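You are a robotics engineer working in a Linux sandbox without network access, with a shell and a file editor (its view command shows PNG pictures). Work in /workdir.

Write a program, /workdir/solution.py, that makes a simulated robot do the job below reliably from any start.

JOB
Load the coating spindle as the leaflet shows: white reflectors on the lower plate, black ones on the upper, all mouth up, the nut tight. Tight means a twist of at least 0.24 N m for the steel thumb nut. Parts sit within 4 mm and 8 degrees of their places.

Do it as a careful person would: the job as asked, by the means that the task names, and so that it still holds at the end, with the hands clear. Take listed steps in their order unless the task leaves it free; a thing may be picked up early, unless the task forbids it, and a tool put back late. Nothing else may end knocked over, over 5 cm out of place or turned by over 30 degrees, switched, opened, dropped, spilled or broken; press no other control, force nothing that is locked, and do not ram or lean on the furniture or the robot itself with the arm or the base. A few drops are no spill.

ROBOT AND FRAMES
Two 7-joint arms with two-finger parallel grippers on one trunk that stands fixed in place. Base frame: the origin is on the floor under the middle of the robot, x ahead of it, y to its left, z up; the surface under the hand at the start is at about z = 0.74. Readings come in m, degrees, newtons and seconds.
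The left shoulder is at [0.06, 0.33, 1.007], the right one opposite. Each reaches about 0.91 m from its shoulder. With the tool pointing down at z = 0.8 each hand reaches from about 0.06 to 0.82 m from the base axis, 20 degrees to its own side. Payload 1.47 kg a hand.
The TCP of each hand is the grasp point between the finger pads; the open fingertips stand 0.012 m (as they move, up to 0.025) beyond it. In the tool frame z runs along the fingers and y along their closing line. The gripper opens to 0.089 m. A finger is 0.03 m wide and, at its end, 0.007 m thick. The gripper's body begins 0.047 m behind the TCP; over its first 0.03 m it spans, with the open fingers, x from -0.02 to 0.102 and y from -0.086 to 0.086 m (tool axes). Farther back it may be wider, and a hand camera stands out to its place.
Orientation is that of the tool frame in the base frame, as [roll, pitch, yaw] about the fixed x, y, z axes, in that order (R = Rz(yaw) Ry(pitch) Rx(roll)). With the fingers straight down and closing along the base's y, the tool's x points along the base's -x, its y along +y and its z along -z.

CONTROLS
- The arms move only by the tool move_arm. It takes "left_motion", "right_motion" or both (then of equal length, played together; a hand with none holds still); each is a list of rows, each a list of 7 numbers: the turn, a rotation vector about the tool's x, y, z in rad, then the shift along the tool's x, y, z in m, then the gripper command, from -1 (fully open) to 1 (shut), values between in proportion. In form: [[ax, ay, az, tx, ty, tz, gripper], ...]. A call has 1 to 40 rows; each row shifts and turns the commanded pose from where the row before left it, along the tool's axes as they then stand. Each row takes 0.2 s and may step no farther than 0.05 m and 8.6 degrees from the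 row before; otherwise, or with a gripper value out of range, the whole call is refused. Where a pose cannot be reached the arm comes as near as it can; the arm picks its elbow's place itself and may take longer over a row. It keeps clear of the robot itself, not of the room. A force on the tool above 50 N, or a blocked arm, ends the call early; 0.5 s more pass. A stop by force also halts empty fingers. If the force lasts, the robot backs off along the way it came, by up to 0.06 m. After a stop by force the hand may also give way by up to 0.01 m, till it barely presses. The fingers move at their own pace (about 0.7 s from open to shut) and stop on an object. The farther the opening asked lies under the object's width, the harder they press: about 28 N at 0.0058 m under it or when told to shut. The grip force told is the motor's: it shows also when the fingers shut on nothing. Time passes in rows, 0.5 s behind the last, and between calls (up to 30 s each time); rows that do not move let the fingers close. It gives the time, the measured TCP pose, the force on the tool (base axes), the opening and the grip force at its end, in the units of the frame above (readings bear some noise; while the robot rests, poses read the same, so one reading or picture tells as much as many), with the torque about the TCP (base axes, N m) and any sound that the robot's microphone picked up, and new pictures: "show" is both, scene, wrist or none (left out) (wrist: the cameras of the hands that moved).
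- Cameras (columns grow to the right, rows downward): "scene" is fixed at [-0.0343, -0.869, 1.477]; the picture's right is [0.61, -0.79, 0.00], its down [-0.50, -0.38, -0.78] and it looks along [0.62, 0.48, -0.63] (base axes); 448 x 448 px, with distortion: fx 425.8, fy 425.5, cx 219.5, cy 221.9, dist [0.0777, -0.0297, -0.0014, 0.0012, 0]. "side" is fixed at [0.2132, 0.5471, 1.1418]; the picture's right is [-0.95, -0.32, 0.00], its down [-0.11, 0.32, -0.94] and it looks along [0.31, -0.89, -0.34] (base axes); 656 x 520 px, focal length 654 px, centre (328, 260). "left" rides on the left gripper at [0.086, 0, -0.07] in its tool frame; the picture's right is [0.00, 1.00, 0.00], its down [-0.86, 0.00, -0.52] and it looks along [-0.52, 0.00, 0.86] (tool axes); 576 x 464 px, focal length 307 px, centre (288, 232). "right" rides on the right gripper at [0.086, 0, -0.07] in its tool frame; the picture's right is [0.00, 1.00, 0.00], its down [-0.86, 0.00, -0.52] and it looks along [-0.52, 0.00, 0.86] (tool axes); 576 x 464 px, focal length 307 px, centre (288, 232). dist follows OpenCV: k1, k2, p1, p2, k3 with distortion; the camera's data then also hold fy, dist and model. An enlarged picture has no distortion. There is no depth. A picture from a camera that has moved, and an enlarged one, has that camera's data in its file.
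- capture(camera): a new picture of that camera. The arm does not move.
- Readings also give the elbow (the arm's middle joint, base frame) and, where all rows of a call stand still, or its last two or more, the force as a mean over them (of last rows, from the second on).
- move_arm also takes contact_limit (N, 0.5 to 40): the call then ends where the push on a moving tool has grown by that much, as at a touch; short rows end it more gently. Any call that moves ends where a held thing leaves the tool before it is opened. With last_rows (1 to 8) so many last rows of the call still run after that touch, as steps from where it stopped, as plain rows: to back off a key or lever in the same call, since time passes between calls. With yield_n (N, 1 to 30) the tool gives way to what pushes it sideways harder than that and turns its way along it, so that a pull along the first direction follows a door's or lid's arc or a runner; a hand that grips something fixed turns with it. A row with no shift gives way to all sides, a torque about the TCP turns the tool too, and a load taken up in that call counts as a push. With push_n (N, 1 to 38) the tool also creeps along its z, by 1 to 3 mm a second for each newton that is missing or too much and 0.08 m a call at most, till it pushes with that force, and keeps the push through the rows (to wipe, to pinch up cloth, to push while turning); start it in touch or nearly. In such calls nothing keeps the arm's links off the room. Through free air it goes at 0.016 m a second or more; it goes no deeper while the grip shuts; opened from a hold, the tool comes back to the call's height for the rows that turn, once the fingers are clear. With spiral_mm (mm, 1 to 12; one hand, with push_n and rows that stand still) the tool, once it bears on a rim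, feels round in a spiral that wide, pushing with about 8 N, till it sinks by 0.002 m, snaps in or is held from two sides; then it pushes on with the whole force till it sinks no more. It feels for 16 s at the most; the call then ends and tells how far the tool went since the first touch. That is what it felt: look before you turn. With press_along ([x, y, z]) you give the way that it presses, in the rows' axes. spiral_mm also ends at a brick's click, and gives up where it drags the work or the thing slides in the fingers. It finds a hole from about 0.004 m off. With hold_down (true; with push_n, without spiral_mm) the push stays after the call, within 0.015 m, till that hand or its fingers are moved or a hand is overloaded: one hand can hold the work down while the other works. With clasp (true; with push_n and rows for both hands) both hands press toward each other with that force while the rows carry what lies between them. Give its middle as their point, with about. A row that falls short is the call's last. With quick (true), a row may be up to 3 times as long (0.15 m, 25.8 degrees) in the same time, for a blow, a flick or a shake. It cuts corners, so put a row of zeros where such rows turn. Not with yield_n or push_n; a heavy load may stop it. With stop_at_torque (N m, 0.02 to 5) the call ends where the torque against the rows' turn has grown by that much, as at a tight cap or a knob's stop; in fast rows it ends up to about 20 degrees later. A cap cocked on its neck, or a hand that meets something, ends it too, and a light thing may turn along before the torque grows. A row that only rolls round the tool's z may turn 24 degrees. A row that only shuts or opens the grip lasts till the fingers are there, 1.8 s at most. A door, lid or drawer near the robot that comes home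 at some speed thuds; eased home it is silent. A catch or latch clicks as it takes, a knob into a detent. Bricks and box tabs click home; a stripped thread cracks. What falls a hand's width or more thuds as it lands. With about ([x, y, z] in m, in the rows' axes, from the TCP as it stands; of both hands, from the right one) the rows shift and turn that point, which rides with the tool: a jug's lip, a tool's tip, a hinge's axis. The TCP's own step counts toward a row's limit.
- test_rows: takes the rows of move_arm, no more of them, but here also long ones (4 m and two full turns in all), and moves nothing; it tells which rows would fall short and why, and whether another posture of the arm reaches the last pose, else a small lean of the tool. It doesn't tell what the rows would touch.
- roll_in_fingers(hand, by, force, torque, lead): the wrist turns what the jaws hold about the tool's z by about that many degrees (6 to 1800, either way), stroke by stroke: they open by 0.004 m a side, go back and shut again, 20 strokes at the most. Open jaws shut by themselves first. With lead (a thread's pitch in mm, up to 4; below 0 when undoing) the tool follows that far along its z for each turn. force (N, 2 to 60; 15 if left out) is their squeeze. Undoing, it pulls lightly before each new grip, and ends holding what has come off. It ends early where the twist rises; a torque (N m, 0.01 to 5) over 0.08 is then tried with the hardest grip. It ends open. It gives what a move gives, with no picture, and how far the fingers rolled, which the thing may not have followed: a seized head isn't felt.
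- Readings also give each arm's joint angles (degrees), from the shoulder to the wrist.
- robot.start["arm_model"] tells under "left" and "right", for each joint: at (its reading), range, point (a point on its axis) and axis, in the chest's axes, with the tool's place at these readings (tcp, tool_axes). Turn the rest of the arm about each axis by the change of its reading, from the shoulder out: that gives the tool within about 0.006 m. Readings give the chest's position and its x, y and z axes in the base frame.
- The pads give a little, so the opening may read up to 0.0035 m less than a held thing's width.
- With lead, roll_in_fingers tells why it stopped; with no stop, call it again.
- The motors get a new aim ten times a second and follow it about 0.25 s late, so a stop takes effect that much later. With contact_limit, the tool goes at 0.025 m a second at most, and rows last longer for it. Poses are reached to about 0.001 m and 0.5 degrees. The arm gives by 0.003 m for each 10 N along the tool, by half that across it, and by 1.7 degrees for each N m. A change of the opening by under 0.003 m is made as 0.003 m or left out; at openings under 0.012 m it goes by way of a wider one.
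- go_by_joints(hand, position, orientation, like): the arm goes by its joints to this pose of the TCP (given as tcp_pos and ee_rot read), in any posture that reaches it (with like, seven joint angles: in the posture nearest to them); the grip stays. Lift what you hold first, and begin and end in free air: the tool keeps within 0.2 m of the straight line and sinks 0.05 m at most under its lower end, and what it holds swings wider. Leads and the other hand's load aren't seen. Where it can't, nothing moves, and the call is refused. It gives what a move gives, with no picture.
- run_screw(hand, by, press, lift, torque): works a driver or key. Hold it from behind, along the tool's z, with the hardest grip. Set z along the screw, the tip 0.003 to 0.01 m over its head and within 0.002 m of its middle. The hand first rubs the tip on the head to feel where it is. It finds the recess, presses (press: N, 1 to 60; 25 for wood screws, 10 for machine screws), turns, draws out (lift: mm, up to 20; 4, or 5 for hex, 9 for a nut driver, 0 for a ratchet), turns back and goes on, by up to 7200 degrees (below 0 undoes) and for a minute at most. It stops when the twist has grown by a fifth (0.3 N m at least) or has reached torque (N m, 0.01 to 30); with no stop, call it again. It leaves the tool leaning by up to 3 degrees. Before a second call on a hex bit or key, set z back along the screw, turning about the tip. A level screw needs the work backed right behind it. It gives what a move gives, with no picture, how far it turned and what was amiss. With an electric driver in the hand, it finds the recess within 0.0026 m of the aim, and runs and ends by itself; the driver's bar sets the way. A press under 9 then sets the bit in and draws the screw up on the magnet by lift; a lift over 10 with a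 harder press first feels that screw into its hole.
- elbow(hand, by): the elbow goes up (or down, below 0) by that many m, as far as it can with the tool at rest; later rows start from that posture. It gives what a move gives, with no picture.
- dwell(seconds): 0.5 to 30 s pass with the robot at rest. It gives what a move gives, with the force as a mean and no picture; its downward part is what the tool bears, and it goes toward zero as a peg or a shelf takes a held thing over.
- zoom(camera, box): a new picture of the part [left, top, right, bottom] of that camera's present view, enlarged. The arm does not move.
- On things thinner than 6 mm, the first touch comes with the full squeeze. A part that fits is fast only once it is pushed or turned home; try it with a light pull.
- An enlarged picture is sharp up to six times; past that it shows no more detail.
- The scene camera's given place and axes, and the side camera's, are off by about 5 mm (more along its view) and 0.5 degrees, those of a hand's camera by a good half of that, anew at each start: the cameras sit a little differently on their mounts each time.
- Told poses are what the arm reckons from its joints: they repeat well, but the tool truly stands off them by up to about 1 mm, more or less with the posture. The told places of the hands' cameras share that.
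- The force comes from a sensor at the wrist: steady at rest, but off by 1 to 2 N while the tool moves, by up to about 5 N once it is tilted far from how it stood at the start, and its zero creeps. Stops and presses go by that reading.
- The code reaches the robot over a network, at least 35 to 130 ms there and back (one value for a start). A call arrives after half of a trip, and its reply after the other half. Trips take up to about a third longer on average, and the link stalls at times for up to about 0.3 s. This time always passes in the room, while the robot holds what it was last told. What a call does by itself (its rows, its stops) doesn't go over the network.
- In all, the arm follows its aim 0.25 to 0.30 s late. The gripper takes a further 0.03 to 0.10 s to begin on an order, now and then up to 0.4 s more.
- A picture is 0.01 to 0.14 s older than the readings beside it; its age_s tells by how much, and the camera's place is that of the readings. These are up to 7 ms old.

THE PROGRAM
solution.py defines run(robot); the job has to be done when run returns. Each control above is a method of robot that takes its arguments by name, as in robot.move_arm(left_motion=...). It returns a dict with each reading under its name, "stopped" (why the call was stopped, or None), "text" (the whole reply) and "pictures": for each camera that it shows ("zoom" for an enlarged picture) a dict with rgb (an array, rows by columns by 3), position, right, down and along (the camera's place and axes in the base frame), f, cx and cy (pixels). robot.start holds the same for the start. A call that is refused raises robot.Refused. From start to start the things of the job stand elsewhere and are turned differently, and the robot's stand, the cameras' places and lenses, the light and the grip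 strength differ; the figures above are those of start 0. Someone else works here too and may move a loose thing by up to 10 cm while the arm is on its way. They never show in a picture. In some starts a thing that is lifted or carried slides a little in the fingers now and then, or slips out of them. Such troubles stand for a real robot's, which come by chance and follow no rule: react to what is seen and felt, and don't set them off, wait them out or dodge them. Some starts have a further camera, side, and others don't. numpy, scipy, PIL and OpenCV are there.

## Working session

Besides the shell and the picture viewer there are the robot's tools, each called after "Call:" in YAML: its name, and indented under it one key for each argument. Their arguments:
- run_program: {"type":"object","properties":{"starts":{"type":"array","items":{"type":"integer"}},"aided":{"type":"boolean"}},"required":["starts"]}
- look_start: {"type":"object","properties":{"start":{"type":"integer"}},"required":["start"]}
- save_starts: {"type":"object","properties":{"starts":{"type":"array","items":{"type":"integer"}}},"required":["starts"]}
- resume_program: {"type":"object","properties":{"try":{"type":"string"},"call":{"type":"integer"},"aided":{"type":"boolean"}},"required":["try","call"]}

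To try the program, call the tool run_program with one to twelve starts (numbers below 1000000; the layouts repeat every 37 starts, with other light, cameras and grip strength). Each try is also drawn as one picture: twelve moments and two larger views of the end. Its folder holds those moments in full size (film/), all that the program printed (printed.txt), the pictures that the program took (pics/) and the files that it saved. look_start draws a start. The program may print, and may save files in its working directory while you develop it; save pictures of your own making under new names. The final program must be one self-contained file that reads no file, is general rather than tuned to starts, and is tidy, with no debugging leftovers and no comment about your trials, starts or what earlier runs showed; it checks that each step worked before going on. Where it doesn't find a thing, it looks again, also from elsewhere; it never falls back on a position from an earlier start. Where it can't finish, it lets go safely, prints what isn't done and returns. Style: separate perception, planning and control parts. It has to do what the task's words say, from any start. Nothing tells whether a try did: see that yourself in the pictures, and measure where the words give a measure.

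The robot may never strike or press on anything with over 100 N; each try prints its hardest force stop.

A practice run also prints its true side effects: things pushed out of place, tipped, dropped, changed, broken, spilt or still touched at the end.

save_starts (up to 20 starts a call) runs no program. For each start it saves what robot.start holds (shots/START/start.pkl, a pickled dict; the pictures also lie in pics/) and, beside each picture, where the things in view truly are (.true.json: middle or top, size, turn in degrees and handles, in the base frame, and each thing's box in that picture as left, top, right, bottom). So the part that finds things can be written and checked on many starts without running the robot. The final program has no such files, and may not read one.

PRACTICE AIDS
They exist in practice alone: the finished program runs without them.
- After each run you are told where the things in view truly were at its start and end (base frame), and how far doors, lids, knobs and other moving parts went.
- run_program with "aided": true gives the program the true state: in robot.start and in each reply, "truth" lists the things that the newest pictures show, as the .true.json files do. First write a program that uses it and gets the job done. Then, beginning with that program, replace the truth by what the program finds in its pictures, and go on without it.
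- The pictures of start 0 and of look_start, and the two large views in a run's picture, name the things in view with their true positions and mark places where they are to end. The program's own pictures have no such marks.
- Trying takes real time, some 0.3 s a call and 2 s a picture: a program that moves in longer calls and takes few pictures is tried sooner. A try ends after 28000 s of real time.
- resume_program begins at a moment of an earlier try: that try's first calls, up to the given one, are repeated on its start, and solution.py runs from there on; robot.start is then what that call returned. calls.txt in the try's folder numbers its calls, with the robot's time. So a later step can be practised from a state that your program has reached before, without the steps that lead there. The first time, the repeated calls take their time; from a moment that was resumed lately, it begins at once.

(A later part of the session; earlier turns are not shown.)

```bash
cd /workdir; cat src/b3_stray.py src/c_kin.py src/d_plan.py
```

```text
STRAY_FIELD = 0.11


def odd_places(view, scene):
    """Places of the table where the view shows something that isn't known, the most striking first."""
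    grid, colours, shown = flatten(view, scene.table, 1.25 * MM)
    coarse = grid[2::4, 2::4]
    known = scene.hides(coarse.reshape(-1, 3), view.pose.p, scene.fixtures() + scene.loose, 4 * MM)
    shown &= cv2.resize(known.reshape(coarse.shape[:2]).astype(np.uint8), grid.shape[1::-1]) == 0
    if shown.sum() < 100:
        return []
    xx, yy, xy = (cv2.GaussianBlur(moment, (0, 0), 7) for moment in edge_moments(colours, shown, 30))
    unrest = xx + yy - np.hypot(xx - yy, 2 * xy)
    peaks = (unrest > 0.05) & (unrest == cv2.dilate(unrest, np.ones((61, 61))))
    return list(grid[peaks][np.argsort(-unrest[peaks])])


def unknown_edges(view, scene, directions):
    """For each direction, how clearly the pixels show an edge across it that is none of a known part's."""
    pixels = np.stack(np.meshgrid(*map(np.arange, view.size)), -1)
    strength = np.array([view.edge_strength(pixels, toward(180 * i / directions)[:2], 0.9, levelled=True)
                         for i in range(directions)])
    known = np.zeros(pixels.shape[:2], np.uint8)
    for part in scene.fixtures() + scene.loose:
        points, normals = visible_edges(view, part.kind.shape, part.pose)
        for pixel, along in zip(view.project(part.pose.apply(points)), normals[:, ::-1] * [1, -1]):
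            along = along * 1.2 * MM * view.scale(part.pose.p)
            cv2.line(known, tuple((pixel - along).round().astype(int)), tuple((pixel + along).round().astype(int)), 1, 2)
    strength = (strength - np.roll(strength, directions // 2, 0)) * (known == 0)
    return np.array([cv2.dilate(image.astype(np.float32), np.ones((3, 3))) for image in strength])


def sweep_attitudes(view, edges, shape, middle, reach):
    """For every way up of the shape, the pose within reach of the middle that suits the edges best, with its score."""
    eye, pad, span = view.pose.p, int(view.size.max()), int(reach * view.scale(middle))
    padded = np.pad((100 * edges).astype(np.int8), ((0, 0), (pad, pad), (pad, pad)))
    windows = np.lib.stride_tricks.sliding_window_view(padded, (2 * span + 1,) * 2, (1, 2))
    facing = Rotation.align_vectors([eye - middle], [UP])[0].as_matrix()
    for lean in range(0, 181, 12):
        leaning = Frame(middle, facing @ turn("y", lean)) @ Frame(-shape.middle)
        points, tangents = shape.edges(leaning.local(eye))
        for spin in np.linspace(0, 360, int(30 * np.sin(np.radians(lean))) + 1, endpoint=False):
            pose = Frame(middle, facing @ turn("z", spin) @ turn("y", lean)) @ Frame(-shape.middle)
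            normals = view.normals(pose.apply(points), tangents @ pose.R.T)
            direction = (np.arctan2(*normals.T[::-1]) / np.pi * len(edges)).round().astype(int) % len(edges)
            x, y = view.project(pose.apply(points)).round().astype(int).T + pad - span
            score = windows[direction, y, x].sum(0, np.int16)
            shift = np.array(np.unravel_index(score.argmax(), score.shape))[::-1] - span
            ray = view.pose.R @ np.r_[view.project(middle) + shift - view.centre, view.f]
            swung = Frame(eye, Rotation.align_vectors([ray], [middle - eye])[0].as_matrix())
            yield score.max() / len(points) / 100, swung @ pose.shifted(-eye)


def is_borne(scene, part, slack):
    """Whether the part lies on the table or on something known, and isn't one that is known already."""
    known = scene.fixtures() + scene.loose
    under = max(scene.ground(part.middle[None], part.kind.shape.radius)[0], scene.table)
    return (scene.table - slack < part.bottom < under + slack
            and all(np.linalg.norm(other.middle - part.middle) > 8 * MM for other in known))


def has_colour(view, kind, pose):
    brightness, yellowness = view.tint(pose.apply(0.8 * (kind.shape.points - kind.shape.middle) + kind.shape.middle))
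    if kind in (SPACER, RING):
        return yellowness > 0.4
    return yellowness < 0.4 and (brightness < -0.35 if kind is BLACK else brightness > -0.7 or kind is not WHITE)


def fit_stray(views, kind, guess, reach=3 * MM):
    """A part that may lie any way up, near the guess."""
    return fit_shape(views, kind.round_shape, guess, np.r_[[2 * reach] * 3, [0.15] * 3], reach)


def spot_strays(view, scene, kind, place):
    """The likeliest poses of such a part, lying any way up near the place, on the table or on other things."""
    shape, eye = kind.round_shape, view.pose.p
    coarse = view.shrunk(min(18 / shape.radius / view.scale(place), 1))
    edges, found = unknown_edges(coarse, scene, 8), []
    top = max(scene.ground(place[None], STRAY_FIELD / 2)[0], scene.table) + min(shape.radius, 0.03)
    height = scene.table + shape.middle[2]
    while height < top:
        middle = place + (eye - place) * (height - place[2]) / (eye[2] - place[2])
        found += [(score, pose) for score, pose in sweep_attitudes(coarse, edges, shape, middle, 0.8 * STRAY_FIELD)
                  if is_borne(scene, Part(kind, pose), 0.025)]
        height += 0.08 * (eye[2] - height)
    fits = [fit_stray([view], kind, pose) for _, pose in sorted(found, key=lambda each: -each[0])[:12]]
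    fits = [fit for fit in fits if fit.score > 0.3 and fit.seen > 30 and has_colour(view, kind, fit.pose)
            and is_borne(scene, Part(kind, fit.pose), 0.02)]
    return sorted(fits, key=lambda fit: -fit.score)[:5]


def confirm_stray(first, second, scene, kind, guesses):
    """The part that both views bear out, from guesses made in the first; or None."""
    parts = []
    for guess in guesses:
        ray = (guess.p - first.pose.p) / np.linalg.norm(guess.p - first.pose.p)
        pose, _ = best_shift(second, kind.round_shape, guess, 0.02, np.c_[ray, 0.1 * np.cross(ray, second.pose.R[:, 2])])
        fit = fit_stray([first, second], kind, pose)
        part = Part(kind, fit.pose, fit.score)
        if fit.score > 0.3 and fit.seen > 30 and is_borne(scene, part, 6 * MM):
            parts.append(part)
    return max(parts, key=lambda part: part.score, default=None)

class Kinematics:
    """One arm's joints. Every method works on a stack of joint vectors or poses."""

    def __init__(self, start, side):
        model = start["arm_model"][side]
        chest = Frame(np.array(start["chest position"]), np.array(start["chest axes"]).T)
        axes = np.array(model["axis"]) @ chest.R.T
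        self.axes = axes / np.linalg.norm(axes, axis=1, keepdims=True)
        self.points = chest.apply(model["point"])
        self.zero = np.radians(model["at"])
        self.limits = np.radians(model["range"])
        tool = Rotation.from_matrix(np.array(model["tool_axes"]).T).as_matrix()
        self.tool = chest @ Frame(np.array(model["tcp"]), tool)
        self.shoulder = self.points[0]
        self.sense = np.sign(self.axes[0, 2])

    def forward(self, q):
        """The tool's places and axes, the Jacobians, and the points of the joints."""
        R, shift = np.tile(np.eye(3), (len(q), 1, 1)), np.zeros((len(q), 3))
        axes, points = [], []
        for i in range(7):
            axes.append(R @ self.axes[i])
            points.append(R @ self.points[i] + shift)
            R = R @ Rotation.from_rotvec(np.outer(q[:, i] - self.zero[i], self.axes[i])).as_matrix()
            shift = points[-1] - R @ self.points[i]
        axes, points = np.stack(axes, 1), np.stack(points, 1)
        p = R @ self.tool.p + shift
        jacobian = np.concatenate([np.cross(axes, p[:, None] - points), axes], 2).transpose(0, 2, 1)
        return p, R @ self.tool.R, jacobian, points

    def slack(self, q):
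        """Degrees left to the nearest joint limit or to the fully stretched elbow."""
        room = np.degrees(np.minimum(q - self.limits[:, 0], self.limits[:, 1] - q)).min(1)
        return np.minimum(room - 4, np.degrees(q[:, 3]) - 28)

    def upright(self, p, R):
        """The postures that reach these poses with the elbow up and the forearm little rolled, and which ones do."""
        out = p - 0.2 * R[:, :, 2] - self.shoulder
        radial = np.arctan2(out[:, 1], out[:, 0])
        heading = np.arctan2(R[:, 0, 1], -R[:, 1, 1])
        q = np.tile(np.radians([0.0, 25, 0, 95, 0, 55, 0]), (len(p), 1))
        q[:, 0] = self.sense * radial
        q[:, 6] = self.sense * wrap(radial - heading, 2 * np.pi)
        for strength in [1.0] * 8 + [0.1] * 5 + [0.01] * 5 + [0.0] * 5:
            at, axes, jacobian, _ = self.forward(q)
            miss = np.hstack([p - at, Rotation.from_matrix(R @ axes.transpose(0, 2, 1)).as_rotvec()])
            pull, across = strength * np.array([0, 0, 0.02, 0, 0.002, 0, 0]), jacobian.transpose(0, 2, 1)
            damping = (2e-5 + 0.05 * (miss ** 2).sum(1))[:, None, None] * np.eye(7) + np.diag(pull)
            q = q + np.linalg.solve(across @ jacobian + damping, across @ miss[..., None] - (pull * q)[..., None])[..., 0]
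        at, axes, _, _ = self.forward(q)
        reached = (np.linalg.norm(p - at, axis=1) < MM) & (np.abs(R - axes).max((1, 2)) < 0.01)
        return q, reached & (self.slack(q) > 0)


TILTS = np.array([0.0, 15, 25, 35, 44, 52, 60])
HEADINGS = np.arange(-180.0, 180, 5)
HOVER = 0.06
LINK_RADIUS = 0.06


@lru_cache(maxsize=None)
def hand_underside(*openings):
    """Points on the faces of the hand that can come down on something, in the tool frame."""
    points = []
    for low, high in np.unique(np.vstack([hand_boxes(opening) for opening in openings]), axis=0):
        x, y, z = (np.linspace(a, b, int((b - a) / (9 * MM)) + 2) for a, b in zip(low, high))
        points += [np.stack(np.meshgrid(*face), -1).reshape(-1, 3) for face in ((x, y, z[-1:]), (x[:1], y, z))]
    return np.vstack(points)


def part_underside(part):
    radii = np.arange(part.kind.shape.radius / MM, 0, -9)
    return part.pose.apply(np.vstack([circle(radius, 0)[0][::2] for radius in radii]) * MM)


def grip_place(kind, place, heading, tilt):
    """Where the TCP stands to hold an upright part, with the fingers' lowest corner as low as it may go."""
    width, floor, rise = np.array(kind.grip) * MM
    sin, cos, tip = np.sin(np.radians(tilt)), np.cos(np.radians(tilt)), fingertip(width)
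    corner_behind = np.minimum(np.maximum(15 * cos - 10 * sin, 3) * MM, rise * cos / np.maximum(sin, 1e-6))
    ahead, up = 15 * MM * cos - tip * sin - corner_behind, floor + 15 * MM * sin + tip * cos
    return place + ahead[..., None] * toward(heading) + up[..., None] * UP


def grip_pose(kind, place, heading, tilt):
    return Frame(grip_place(kind, place, heading, tilt), tool_axes(heading, tilt))


def holding_pose(kind, in_hand, to, like, keyed=True):
    """The tool's pose, turned as little as may be from a like one, that stands the held part upright at a pose."""
    yaw = (like @ in_hand).yaw
    if keyed and kind is PLATE:
        yaw -= wrap(yaw - to.yaw, 90)
    return Frame(to.p, turn("z", yaw)) @ in_hand.inverse()


def upper_hull(heights):
    """The lowest profile without dips that lies on or above the heights."""
    steps, corners = np.arange(len(heights)), [0]
    while corners[-1] < steps[-1]:
        i = corners[-1]
        corners.append(i + 1 + np.argmax((heights[i + 1:] - heights[i]) / (steps[i + 1:] - i)))
    return np.interp(steps, corners, heights[corners])


@dataclass
class Transfer:
    """Takes a part to a pose; the hand keeps its tilt, so that the part stays upright."""
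    part: Part
    to: Frame
    tilt: float
    pick_heading: float
    place_heading: float
    cost: float
    loads: bool

    def pick(self):
        return grip_pose(self.part.kind, self.part.pose.p, self.pick_heading, self.tilt)

    def place(self):
        return grip_pose(self.part.kind, self.to.p, self.place_heading, self.tilt)


@dataclass
class Route:
    """Tool poses close after one another, with the arm's postures and the points that ride with the tool."""
    p: np.ndarray
    R: np.ndarray
    q: np.ndarray
    underside: np.ndarray

    @property
    def top(self):
        return self.p[:, 2].max()

    def pose(self, i):
        return Frame(self.p[i], self.R[i])


class Planner:
    """Chooses grips and routes for one arm. The hand comes down and goes up vertically."""

    def __init__(self, kinematics):
        self.kinematics = kinematics

    def link_lift(self, scene, q):
        """How far the forearm and the wrist must rise in these postures to be clear."""
        p, R, _, joints = self.kinematics.forward(q)
        elbow, wrist, palm = joints[:, 3], joints[:, 5], p - 0.17 * R[:, :, 2]
        links = np.vstack([np.linspace(elbow, wrist, 9), np.linspace(wrist, palm, 4)]).swapaxes(0, 1)
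        return np.maximum(scene.lift(links, LINK_RADIUS), scene.table + LINK_RADIUS - links[..., 2].min(1))

    def postures(self, scene, p, R):
        """The postures for these poses, whether they are reached, and how far the links must rise to be clear."""
        q, reached = self.kinematics.upright(p, R)
        off_the_trunk = np.hypot(*self.kinematics.forward(q)[3][:, 5, :2].T) > 0.22
        return q, reached & off_the_trunk, self.link_lift(scene, q)

    def has_room(self, scene, pose, kind):
        """Whether the hand reaches the pose and has room there to take or leave such a part."""
        _, reached, lift = self.postures(scene, pose.p[None], pose.R[None])
        points = pose.apply(hand_underside(kind.width, kind.opening))
        return reached[0] and lift[0] < 0 and scene.lift(points, 1.5 * MM) < 0 and points[:, 2].min() > scene.table

    def grip_costs(self, scene, kind, place, turned=0.0):
        """For each tilt and heading, how awkward it is to hold such a part there; infinite where it can't be."""
        tilt, heading = (grid.ravel() for grid in np.meshgrid(TILTS, HEADINGS + turned, indexing="ij"))
        p, R = grip_place(kind, place, heading, tilt), tool_axes(heading, tilt)
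        q, reached, lift = self.postures(scene, p, R)
        q_above, reached_above = self.kinematics.upright(p + (HOVER + 0.02) * UP, R)
        able = np.flatnonzero(reached & reached_above & (lift < 0) & (np.abs(q - q_above).max(1) < 0.7))
        costs = np.full(len(p), np.inf)
        if len(able):
            points = p[able, None] + hand_underside(kind.width, kind.opening) @ R[able].swapaxes(1, 2)
            tight = [scene.lift(points, margin * MM) > 0 for margin in (2.5, 6, 12)]
            slack = np.minimum(self.kinematics.slack(q[able]), self.kinematics.slack(q_above[able]))
            straight_wrist = np.degrees(np.minimum(np.abs(q[able, 5]), np.abs(q_above[able, 5])))
            costs[able] = (np.where(tight[0], np.inf, 4 * tight[1] + 1.5 * tight[2]) + np.abs(q[able, 6]) / 2
                           + np.maximum(20 - slack, 0) / 5 + np.maximum(18 - straight_wrist, 0) / 3)
        return costs.reshape(len(TILTS), len(HEADINGS))

    def transfer(self, scene, part, to, loads):
        """The best way to take the part to that pose with one grip, or None."""
        others, keyed = scene.changed(without=[part]), loads and part.kind is PLATE
        turned = to.yaw - part.pose.yaw if keyed else 0.0
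        picks, places = self.grip_costs(others, part.kind, part.pose.p), self.grip_costs(others, part.kind, to.p, turned)
        for heading in part.tried:
            picks[:, np.abs(wrap(HEADINGS - heading)) < 25] += 2
        costs = picks[:, :, None] + places[:, None, :] + (TILTS[:, None, None] / 25) ** 2
        if keyed:
            costs[:, (HEADINGS[:, None] - HEADINGS) % 90 != 0] = np.inf
        if loads and part.kind is NUT:
            costs[1:] = np.inf
        for _ in range(12):
            tilt, pick, place = np.unravel_index(costs.argmin(), costs.shape)
            if np.isinf(costs.min()):
                break
            move = Transfer(part, to, TILTS[tilt], HEADINGS[pick], HEADINGS[place] + turned, costs.min(), loads)
            if self.route(others, Hand(move.pick(), part.kind.width, part), move.place()):
                return move
            costs[tilt, max(pick - 4, 0):pick + 5, max(place - 4, 0):place + 5] += 3
        return None

    def free_spots(self, scene, part, middle):
        """Roomy places on the table, well within reach and away from the spindle, nearest to the middle first."""
        out, swing = np.meshgrid(np.arange(0.38, 0.63, 0.03), np.arange(-50, 51, 3))
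        spots = self.kinematics.shoulder + out.reshape(-1, 1) * toward(swing.ravel())
        spots[:, 2] = scene.table
        radius = part.kind.shape.radius
        roomy = scene.changed(without=[part]).ground(spots, max(radius + 0.02, 0.055)) == 0
        for place in [scene.spindle.pose.p] + scene.blocked:
            roomy &= np.linalg.norm(spots - place, axis=1) > radius + 0.15
        spots = spots[roomy & (spots[:, 0] > 0.33 + radius)]
        return spots[np.argsort(np.linalg.norm(spots - middle, axis=1))]

    def set_aside(self, scene, part):
        """The best way to take the part to a place where it is easy to take again, or None."""
        for spot in self.free_spots(scene, part, part.pose.p)[:12]:
            move = part.distance(spot) > 0.03 and self.transfer(scene, part, Frame(spot), loads=False)
            if move:
                return move
        return None

    def way_out(self, scene, hand):
        """A way to put down the part that the hand holds, or None."""
        part, heading = hand.held, heading_and_tilt(hand.pose.R)[0]
        in_hand = hand.pose.inverse() @ part.pose
        tilt = heading_and_tilt(holding_pose(part.kind, in_hand, ORIGIN, hand.pose).R)[1]
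        for spot in self.free_spots(scene, part, part.pose.p)[:40:2]:
            costs = self.grip_costs(scene, part.kind, spot)[np.abs(TILTS - tilt).argmin()]
            move = Transfer(part, Frame(spot), tilt, heading, HEADINGS[costs.argmin()], costs.min(), loads=False)
            if np.isfinite(move.cost) and self.route(scene, hand, move.place()):
                return move
        return None

    def next_move(self, scene):
        """The transfer that makes room, or loads the next part, or else brings such a part to a better place."""
        kind, seat = scene.next_seat()
        parts = [part for part in scene.loose if part.kind is kind]
        for moves in ((self.set_aside(scene, part) for part in self.hemmed_in(scene)),
                      (self.transfer(scene, part, seat, loads=True) for part in parts),
                      (self.set_aside(scene, part) for part in parts)):
            if moves := [move for move in moves if move]:
                return min(moves, key=lambda move: move.cost + 10 * move.part.distance(scene.spindle.pose.p))
        return None

    def hemmed_in(self, scene):
        """The loose parts that would be in the way of the load, or out of reach beside it when their turn comes."""
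        parts, later = [], scene
        while len(later.loaded) < len(STEPS):
            kind, seat = later.next_seat()
            if all(step[0] is not kind for step in STEPS[len(later.loaded) + 1:]):
                for part in later.loose:
                    gap = part.distance(scene.spindle.pose.p) - part.kind.shape.radius
                    if part.kind is kind and gap < 0.2:
                        costs = self.grip_costs(later.changed(without=[part]), kind, part.pose.p)
                        if gap < 0.086 or not np.isfinite(costs).any():
                            parts.append(part)
                later = later.changed(without=[part for part in later.loose if part.kind is kind])
            later = later.changed(loaded=[Part(kind, seat)])
        return parts

    def sighting_pose(self, scene, camera_at, entry, mark, target):
        """A pose a little behind and above the entry from which the mark shows past the held part, or None."""
        back = -toward(heading_and_tilt(entry.R)[0])
        steps = sorted(((out, up) for out in np.arange(0, 0.1, 0.01) for up in (0.015, 0.03, 0.045, 0.06)),
                       key=lambda step: np.hypot(*step))
        rim = target.apply(circle(mark.points[:, 0].max() / MM + 3, mark.height / MM)[0] * MM)
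        for out, up in steps:
            camera = camera_at(entry.shifted(out * back + up * UP))
            hand = camera.hand
            if camera.shows(rim).all() and not scene.hides(rim, camera.pose.p).any():
                points = np.vstack([hand.pose.apply(hand_underside(round(hand.opening, 3))), part_underside(hand.held)])
                way = np.linspace(points, points - out * back, 6)
                _, reached, lift = self.postures(scene, hand.pose.p[None], hand.pose.R[None])
                if reached[0] and lift[0] < 0 and scene.lift(way, 3 * MM).max() < 0:
                    return hand.pose
        return None

    def polar(self, pose):
        """Distance and bearing from the shoulder, height, heading against that bearing, and tilt."""
        out, (heading, tilt) = pose.p - self.kinematics.shoulder, heading_and_tilt(pose.R)
        return np.array([np.hypot(*out[:2]), bearing(out), pose.p[2], wrap(heading - bearing(out)), tilt])

    def tracks(self, first, last):
        """Ways from one set of polar values to another: the direct one, then detours."""
        yield [first, last]
        tilt = min(first[4], last[4]) if abs(first[4] - last[4]) < 6 else min(first[4], last[4], 25)
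        for out in (0.66, 0.55, 0.75):
            for swing in ((first[3] + last[3]) / 2, last[3], first[3]):
                yield [first, np.array([out, (first[1] + last[1]) / 2, (first[2] + last[2]) / 2, swing, tilt]), last]
            yield [first, np.r_[out, first[1:4], tilt], np.r_[out, last[1:4], tilt], last]

    def route(self, scene, hand, goal, wound=0.0):
        """Poses that lead the hand up, over all that stands in the way, and to above the goal; or None.

        wound tells which way round the last joint stands when the camera faces the robot.
        """
        first, last = self.polar(hand.pose), self.polar(goal)
        first[3] = wound + wrap(first[3] - wound)
        underside = hand_underside(round(hand.opening, 3))
        if hand.held:
            underside = np.vstack([underside, hand.pose.local(part_underside(hand.held))])
        for margin in (0.02, 0.05):
            best = None
            for stops in self.tracks(first, last):
                route = self.lifted_track(scene, stops, underside, margin)
                if route and (best is None or route.top < best.top - 0.01):
                    best = route
                if best and best.top < max(first[2], last[2], scene.table + 0.2 + margin) + 0.01:
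                    break
            if best:
                return best
        return None

    def lifted_track(self, scene, stops, underside, margin):
        """The poses along a track, each as high as it needs to be; None if the arm can't follow them."""
        counts = np.abs(np.diff(stops, axis=0) / [0.012, 1, 0.03, 4, 4]).max(1).astype(int) + 1
        track = np.vstack([np.linspace(a, b, n, endpoint=False) for a, b, n in zip(stops, stops[1:], counts)] + stops[-1:])
        p = self.kinematics.shoulder + track[:, :1] * toward(track[:, 1])
        p[:, 2], R = track[:, 2], tool_axes(track[:, 1] + track[:, 3], track[:, 4])
        lift = scene.lift_over_all(p[:, None] + underside @ R.swapaxes(1, 2), margin)
        for _ in range(3):
            p[:, 2] = upper_hull(p[:, 2] + np.maximum(lift, 0))
            q, reached, lift = self.postures(scene, p, R)
            lift = np.where(lift > 0, lift + 0.01, 0)
            if not lift.any():
                reached[0] = True
                route = Route(p[reached], R[reached], q[reached], underside)
                return route if reached[-1] and self.can_follow(scene, route) else None
        return None

    def can_follow(self, scene, route):
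        at = 0
        while at is not None and at < len(route.q) - 1:
            at = next(self.leg_ends(scene, route, at, route.q[at]), None)
        return at is not None

    def leg_ends(self, scene, route, first, joints):
        """The poses of the route that an even move of the joints reaches with room to spare, farthest first."""
        levers = np.array([0.8, 0.8, 0.45, 0.6, 0.25, 0.25, 0.12])
        for last in np.unique(np.linspace(first + 1, len(route.q) - 1, 8).round().astype(int))[::-1]:
            count = int(np.linalg.norm(levers * (route.q[last] - joints)) / 0.015) + 3
            q = np.linspace(joints, route.q[last], count)[1:-1]
            p, R, _, _ = self.kinematics.forward(q)
            points = p[:, None] + route.underside @ R.swapaxes(1, 2)
            if scene.lift_over_all(points, 0.012).max() < 0 and self.link_lift(scene, q).max() < 0.005:
                yield last
```

```bash
cd /workdir; cat src/e_arm.py; cat src/z_debug.py
```

```text
# ========================================================================================= control

class Trouble(Exception):
    """A step didn't go as planned; the job looks again and goes on from what it finds."""


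class Arm:
    """One arm with its gripper and its camera."""

    def __init__(self, robot, side):
        self.robot, self.side = robot, side
        self.kinematics = Kinematics(robot.start, side)
        self.planner = Planner(self.kinematics)
        self.mount_error = np.zeros(6)
        self.order = -1.0
        self.kind = self.in_hand = None
        self.note(robot.start)
        self.aim = self.pose
        self.lens = View(robot.start["pictures"][side], self.hand(), self.mount_error)
        self.mount = self.pose.inverse() @ self.lens.told

    def note(self, reply):
        def reading(name):
            return np.array(reply[f"{self.side}_{name}"], float)

        self.pose = Frame(reading("tcp_pos"), Rotation.from_euler("xyz", reading("ee_rot"), degrees=True).as_matrix())
        self.opening, self.moment = float(reading("width")), reading("moment")
        self.joints = np.radians(reading("joint angles"))

    def call(self, control, **arguments):
        try:
            reply = getattr(self.robot, control)(**arguments)
        except self.robot.Refused as refusal:
            raise Trouble(f"{control} was refused: {refusal}") from None
        if f"{self.side}_tcp_pos" in reply:
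            self.note(reply)
        dbg_reply(self, reply) #DBG
        return reply

    def hand(self, pose=None):
        pose = pose or self.pose
        return Hand(pose, self.opening, Part(self.kind, pose @ self.in_hand) if self.kind else None)

    def camera(self, pose=None):
        """The camera as it stands with the tool at that pose."""
        place = (pose or self.pose) @ self.mount @ ORIGIN.nudged(self.mount_error)
        return Camera(place, self.lens.f, self.lens.centre, self.lens.size, self.hand(pose))

    def look(self):
        picture = self.call("capture", camera=self.side)["pictures"][self.side]
        return View(picture, self.hand(), self.mount_error)

    def zoom(self, point, radius):
        """An enlarged picture of what lies within the radius of that point."""
        camera = self.camera()
        share = max(2 * radius * camera.scale(point) / camera.size[1], 1 / 6)
        if share > 0.8:
            return self.look()
        half = np.ceil(share * camera.size / 2)
        middle = np.clip(camera.project(point).round(), half, camera.size - half)
        box = np.r_[middle - half, middle + half].astype(int).tolist()
        picture = self.call("zoom", camera=self.side, box=box)["pictures"]["zoom"]
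        return View(picture, self.hand(), self.mount_error)

    def run_rows(self, rows, **options):
        """Plays rows of six numbers with the present grip; tells why they were stopped, if they were."""
        motion = [[*map(float, row), self.order] for row in rows]
        return self.call("move_arm", **{f"{self.side}_motion": motion}, **options)["stopped"]

    def play(self, goal, step, **options):
        """Leads the commanded pose straight to the goal; tells why the move was stopped, if it was."""
        start, stopped = self.aim, None
        count = int(max(np.linalg.norm(goal.p - start.p) / step, angle_between(goal, start) / 8)) + 1
        turning, shift = Rotation.from_matrix(start.R.T @ goal.R).as_rotvec() / count, start.local(goal.p) / count
        rows = [np.r_[turning, Rotation.from_rotvec(-i * turning).apply(shift)] for i in range(count)]
        while rows and not stopped:
            stopped, rows = self.run_rows(rows[:40], **options), rows[40:]
        self.aim = goal
        if stopped and "contact_limit" in options:
            way = goal.p - start.p
            self.aim = Frame(start.p + way * ((self.pose.p - start.p) @ way) / (way @ way + 1e-12), goal.R)
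        elif stopped:
            self.aim = self.pose
        self.check_hold()
        return stopped

    def holds(self, kind):
        return -4.5 * MM < self.opening - kind.width < 2 * MM

    def check_hold(self):
        if self.kind and not self.holds(self.kind):
            kind, self.kind = self.kind, None
            raise Trouble(f"the {kind.name} has left the fingers")

    def move(self, goal, step=0.025):
        stopped = self.play(goal, step)
        if stopped or np.linalg.norm(self.pose.p - goal.p) > 4 * MM:
            dbg("   SHORT", rel(self.pose, goal), stopped) #DBG
            self.aim = self.pose
            raise Trouble(f"the arm was stopped: {stopped}" if stopped else "the arm falls short of its aim")

    def settle(self, goal):
        """Moves to the pose and works off the play of the joints."""
        self.move(goal, step=0.02)
        for _ in range(4):
            miss = goal.p - self.pose.p
            dbg("   settle", rel(self.pose, goal)) #DBG
            if np.hypot(*miss[:2]) < 0.5 * MM:
                return
            self.move(self.aim.shifted(0.6 * miss * [1, 1, 0]))

    def rise(self, by):
        self.move(self.aim.shifted(by * UP))

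    def descend(self, height, beyond=0.0):
        """Goes down slowly to that height and a little beyond, till something is in the way; tells if it got there."""
        before = np.inf
        while self.pose.p[2] < before - MM:
            before = self.pose.p[2]
            goal = Frame(np.r_[self.aim.p[:2], height - beyond], self.aim.R)
            touched = self.play(goal, 0.005, contact_limit=6)
            dbg("   descend", bool(touched), (self.pose.p - goal.p - beyond * UP) * 1000, _LAST["ft_force"], _LAST["grip_force"], self.opening * 1000) #DBG
            if self.pose.p[2] < height + 1.5 * MM:
                return True
        return False

    def feel_for_hole(self):
        """Bears down lightly and feels round in a spiral till the held part sinks."""
        self.run_rows(np.zeros((5, 6)), push_n=8, spiral_mm=4, press_along=(-UP @ self.aim.R).tolist())
        self.aim = self.pose
        self.check_hold()

    def go_by_joints(self, pose, posture):
        """Goes to the pose in that posture; tells False if the robot finds no such way."""
        angles = Rotation.from_matrix(pose.R).as_euler("xyz", degrees=True)
        try:
            stopped = self.call("go_by_joints", hand=self.side, position=pose.p.tolist(), orientation=angles.tolist(),
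                                like=np.degrees(posture).tolist())["stopped"]
        except Trouble:
            dbg("      REFUSED", np.degrees(self.joints).round(), np.degrees(posture).round(), pose.p * 1000, angles) #DBG
            return False
        dbg("      leg", np.degrees(self.joints).round(), np.degrees(self.joints - posture).round()) #DBG
        self.aim = self.pose if stopped else pose
        self.check_hold()
        if stopped:
            raise Trouble(f"the arm was stopped: {stopped}")
        return True

    def travel(self, scene, goal):
        """Goes up, over all that stands in the way, and down to the goal.

        Joint moves keep the elbow up; a short straight move bridges any place where none will do.
        """
        route = self.planner.route(scene, self.hand(), goal, -self.kinematics.sense * np.degrees(self.joints[6]))
        if route is None:
            raise Trouble("no free way was found")
        dbg("   travel", len(route.p), "top", route.top * 1000, "to", goal.p * 1000, np.array(heading_and_tilt(goal.R))) #DBG
        if route.p[0, 2] > self.pose.p[2] + 3 * MM:
            self.rise(route.p[0, 2] - self.aim.p[2])
        at, last = 0, len(route.p) - 1
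        while at < last:
            ends = self.planner.leg_ends(scene, route, at, self.joints)
            reached = next((end for end in ends if self.go_by_joints(route.pose(end), route.q[end])), None)
            at = reached or min(at + 2, last)
            if reached is None:
                dbg("      straight to", at) #DBG
                self.move(route.pose(at))
        if self.aim.p[2] > goal.p[2] + MM:
            self.move(goal)

    def order_opening(self, opening):
        self.kind, self.order = None, float(np.clip(1 - 2 * opening / FULL_OPENING, -1, 1))
        self.run_rows(np.zeros((1, 6)))

    def open_to(self, opening):
        for _ in range(3):
            self.order_opening(opening)
            if abs(self.opening - opening) < 3.5 * MM:
                return
        raise Trouble("the fingers don't go to the opening asked")

    def open_in_free_air(self, scene, opening):
        """Rises clear of everything before it sets the empty fingers to the opening."""
        if abs(self.opening - opening) > 1.5 * MM:
            lift = scene.lift_over_all(self.pose.apply(hand_underside(round(self.opening, 3), opening)), 0.012)
            if lift > 0:
                self.rise(lift)
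            self.open_to(opening)

    def grasp(self, part):
        """Shuts the fingers on the part, and checks that they have it."""
        self.order_opening(part.kind.width - 7 * MM)
        dbg("   grasp", part.kind.name, "w", self.opening * 1000, _LAST["grip_force"], _LAST["ft_force"]) #DBG
        if not self.holds(part.kind):
            self.open_to(part.kind.opening)
            raise Trouble(f"the fingers missed the {part.kind.name}")
        self.kind, self.in_hand = part.kind, self.pose.inverse() @ part.pose

    def roll(self, by, twist):
        """Turns the nut between the fingers down its thread, and ends open; tells whether it came to a stop."""
        stopped = self.call("roll_in_fingers", hand=self.side, by=by, torque=twist, lead=THREAD_PITCH)["stopped"]
        self.kind, self.aim, self.order = None, self.pose, 1 - 2 * self.opening / FULL_OPENING
        return bool(stopped)

    def twist(self, enough):
        """Turns the hand clockwise in small steps till the twist on what it holds is enough; gives the most it felt."""
        most = 0.0
        for _ in range(20):
            self.move(Frame(self.aim.p, turn("z", -1.5) @ self.aim.R))
            most = max(most, self.moment[2])
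            dbg("   twist", self.moment) #DBG
            if most >= enough:
                break
        return most


import pickle as _pickle, time as _time
np.set_printoptions(precision=2, suppress=True, linewidth=200)
_LOG = open("log.txt", "w"); _NOW = [0.0, 0]
def dbg(*a):
    print(f"{_NOW[0]:6.1f} #{_NOW[1]}", *[f"{x:.2f}" if isinstance(x, (float, np.floating)) else x for x in a], file=_LOG, flush=True)
_N = [0]
def dbg_view(view, tag, overlays=()):
    _N[0] += 1
    im = view.rgb[..., ::-1].copy()
    for shape, pose, colour in overlays:
        pts = pose.apply(visible_edges(view, shape, pose)[0])
        for u in view.project(pts): cv2.circle(im, tuple((u * 16).round().astype(int).tolist()), 14, colour, -1, cv2.LINE_AA, 4)
    cv2.imwrite(f"v{_N[0]:03d}_{tag.replace(' ', '_')}.jpg", im)
    _pickle.dump(dict(png=cv2.imencode(".png", view.rgb)[1], told=(view.told.p, view.told.R), pose=(view.pose.p, view.pose.R), f=view.f, centre=view.centre,
                      hand=(view.hand.pose.p, view.hand.pose.R, view.hand.opening), over=[(o[1].p, o[1].R) for o in overlays], truth=_LAST.get('truth')), open(f"v{_N[0]:03d}.pkl", "wb"))
    dbg("   view", _N[0], tag)
def rel(a, b):
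    return np.r_[(a.p - b.p) * 1000, np.degrees(Rotation.from_matrix(a.R @ b.R.T).as_rotvec())]
_LAST = {}; _TRUTH = {}
def dbg_reply(arm, reply):
    _NOW[:] = reply.get("t", _NOW[0]), _NOW[1] + 1
    for name in ("ft_force", "grip_force"): _LAST[name] = reply.get(f"{arm.side}_{name}", _LAST.get(name))
    extra = [l for l in reply.get("text", "").split("\n") if l and not l.startswith(("left_", "right_", "t:", "chest", "right joints", "left joints", "stops so far", "taken", "stopped in row")) and "has an f" not in l or l.startswith("stopped in row") and "as much as was asked" not in l]
    if extra and reply is not arm.robot.start: dbg("   TEXT", [e[:200] for e in extra])
    truth = reply.get("truth")
    _LAST["truth"] = truth
    for t in truth or []:
        c = np.array(t["centre"]); known = _TRUTH.setdefault(t["name"], [])
        if not any(np.abs(c - k).max() < 0.0025 for k in known):
            known.append(c)
            if _NOW[0] > 50 or t["tilt"]: dbg("   TRUTH", t["name"], c * 1000, "yaw", t["yaw"], "tilt", t["tilt"], "from tcp", arm.pose.local(c) * 1000)


def dbg_state(job):
    sc = job.scene
    if not sc.spindle: return
    f = lambda p: (p.kind.name, p.pose.p.round(5).tolist(), Rotation.from_matrix(p.pose.R).as_rotvec().round(5).tolist())
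    with open("state.txt", "a") as out:
        print(_NOW[1], repr(dict(spindle=f(sc.spindle), loaded=[f(p) for p in sc.loaded], loose=[f(p) for p in sc.loose], mount=job.arm.mount_error.tolist(),
              leaflet=(sc.leaflet.p.tolist(), sc.leaflet.yaw), order=job.arm.order, held=job.arm.kind and job.arm.kind.name)), file=out)
def dbg_restore(job, st, call):
    kinds = {k.name: k for k in KINDS}
    g = lambda t: Part(kinds[t[0]], Frame(np.array(t[1]), Rotation.from_rotvec(t[2]).as_matrix()))
    sc = job.scene
    sc.spindle, sc.loaded, sc.loose = g(st["spindle"]), [g(t) for t in st["loaded"]], [g(t) for t in st["loose"]]
    sc.leaflet, sc.unseen = Frame(np.array(st["leaflet"][0]), turn("z", st["leaflet"][1])), REFLECTOR.height
    job.arm.mount_error, job.arm.order, job.surveyed = np.array(st["mount"]), st["order"], True
    job.park_idle_arm = lambda: None
    _NOW[1] = call
```

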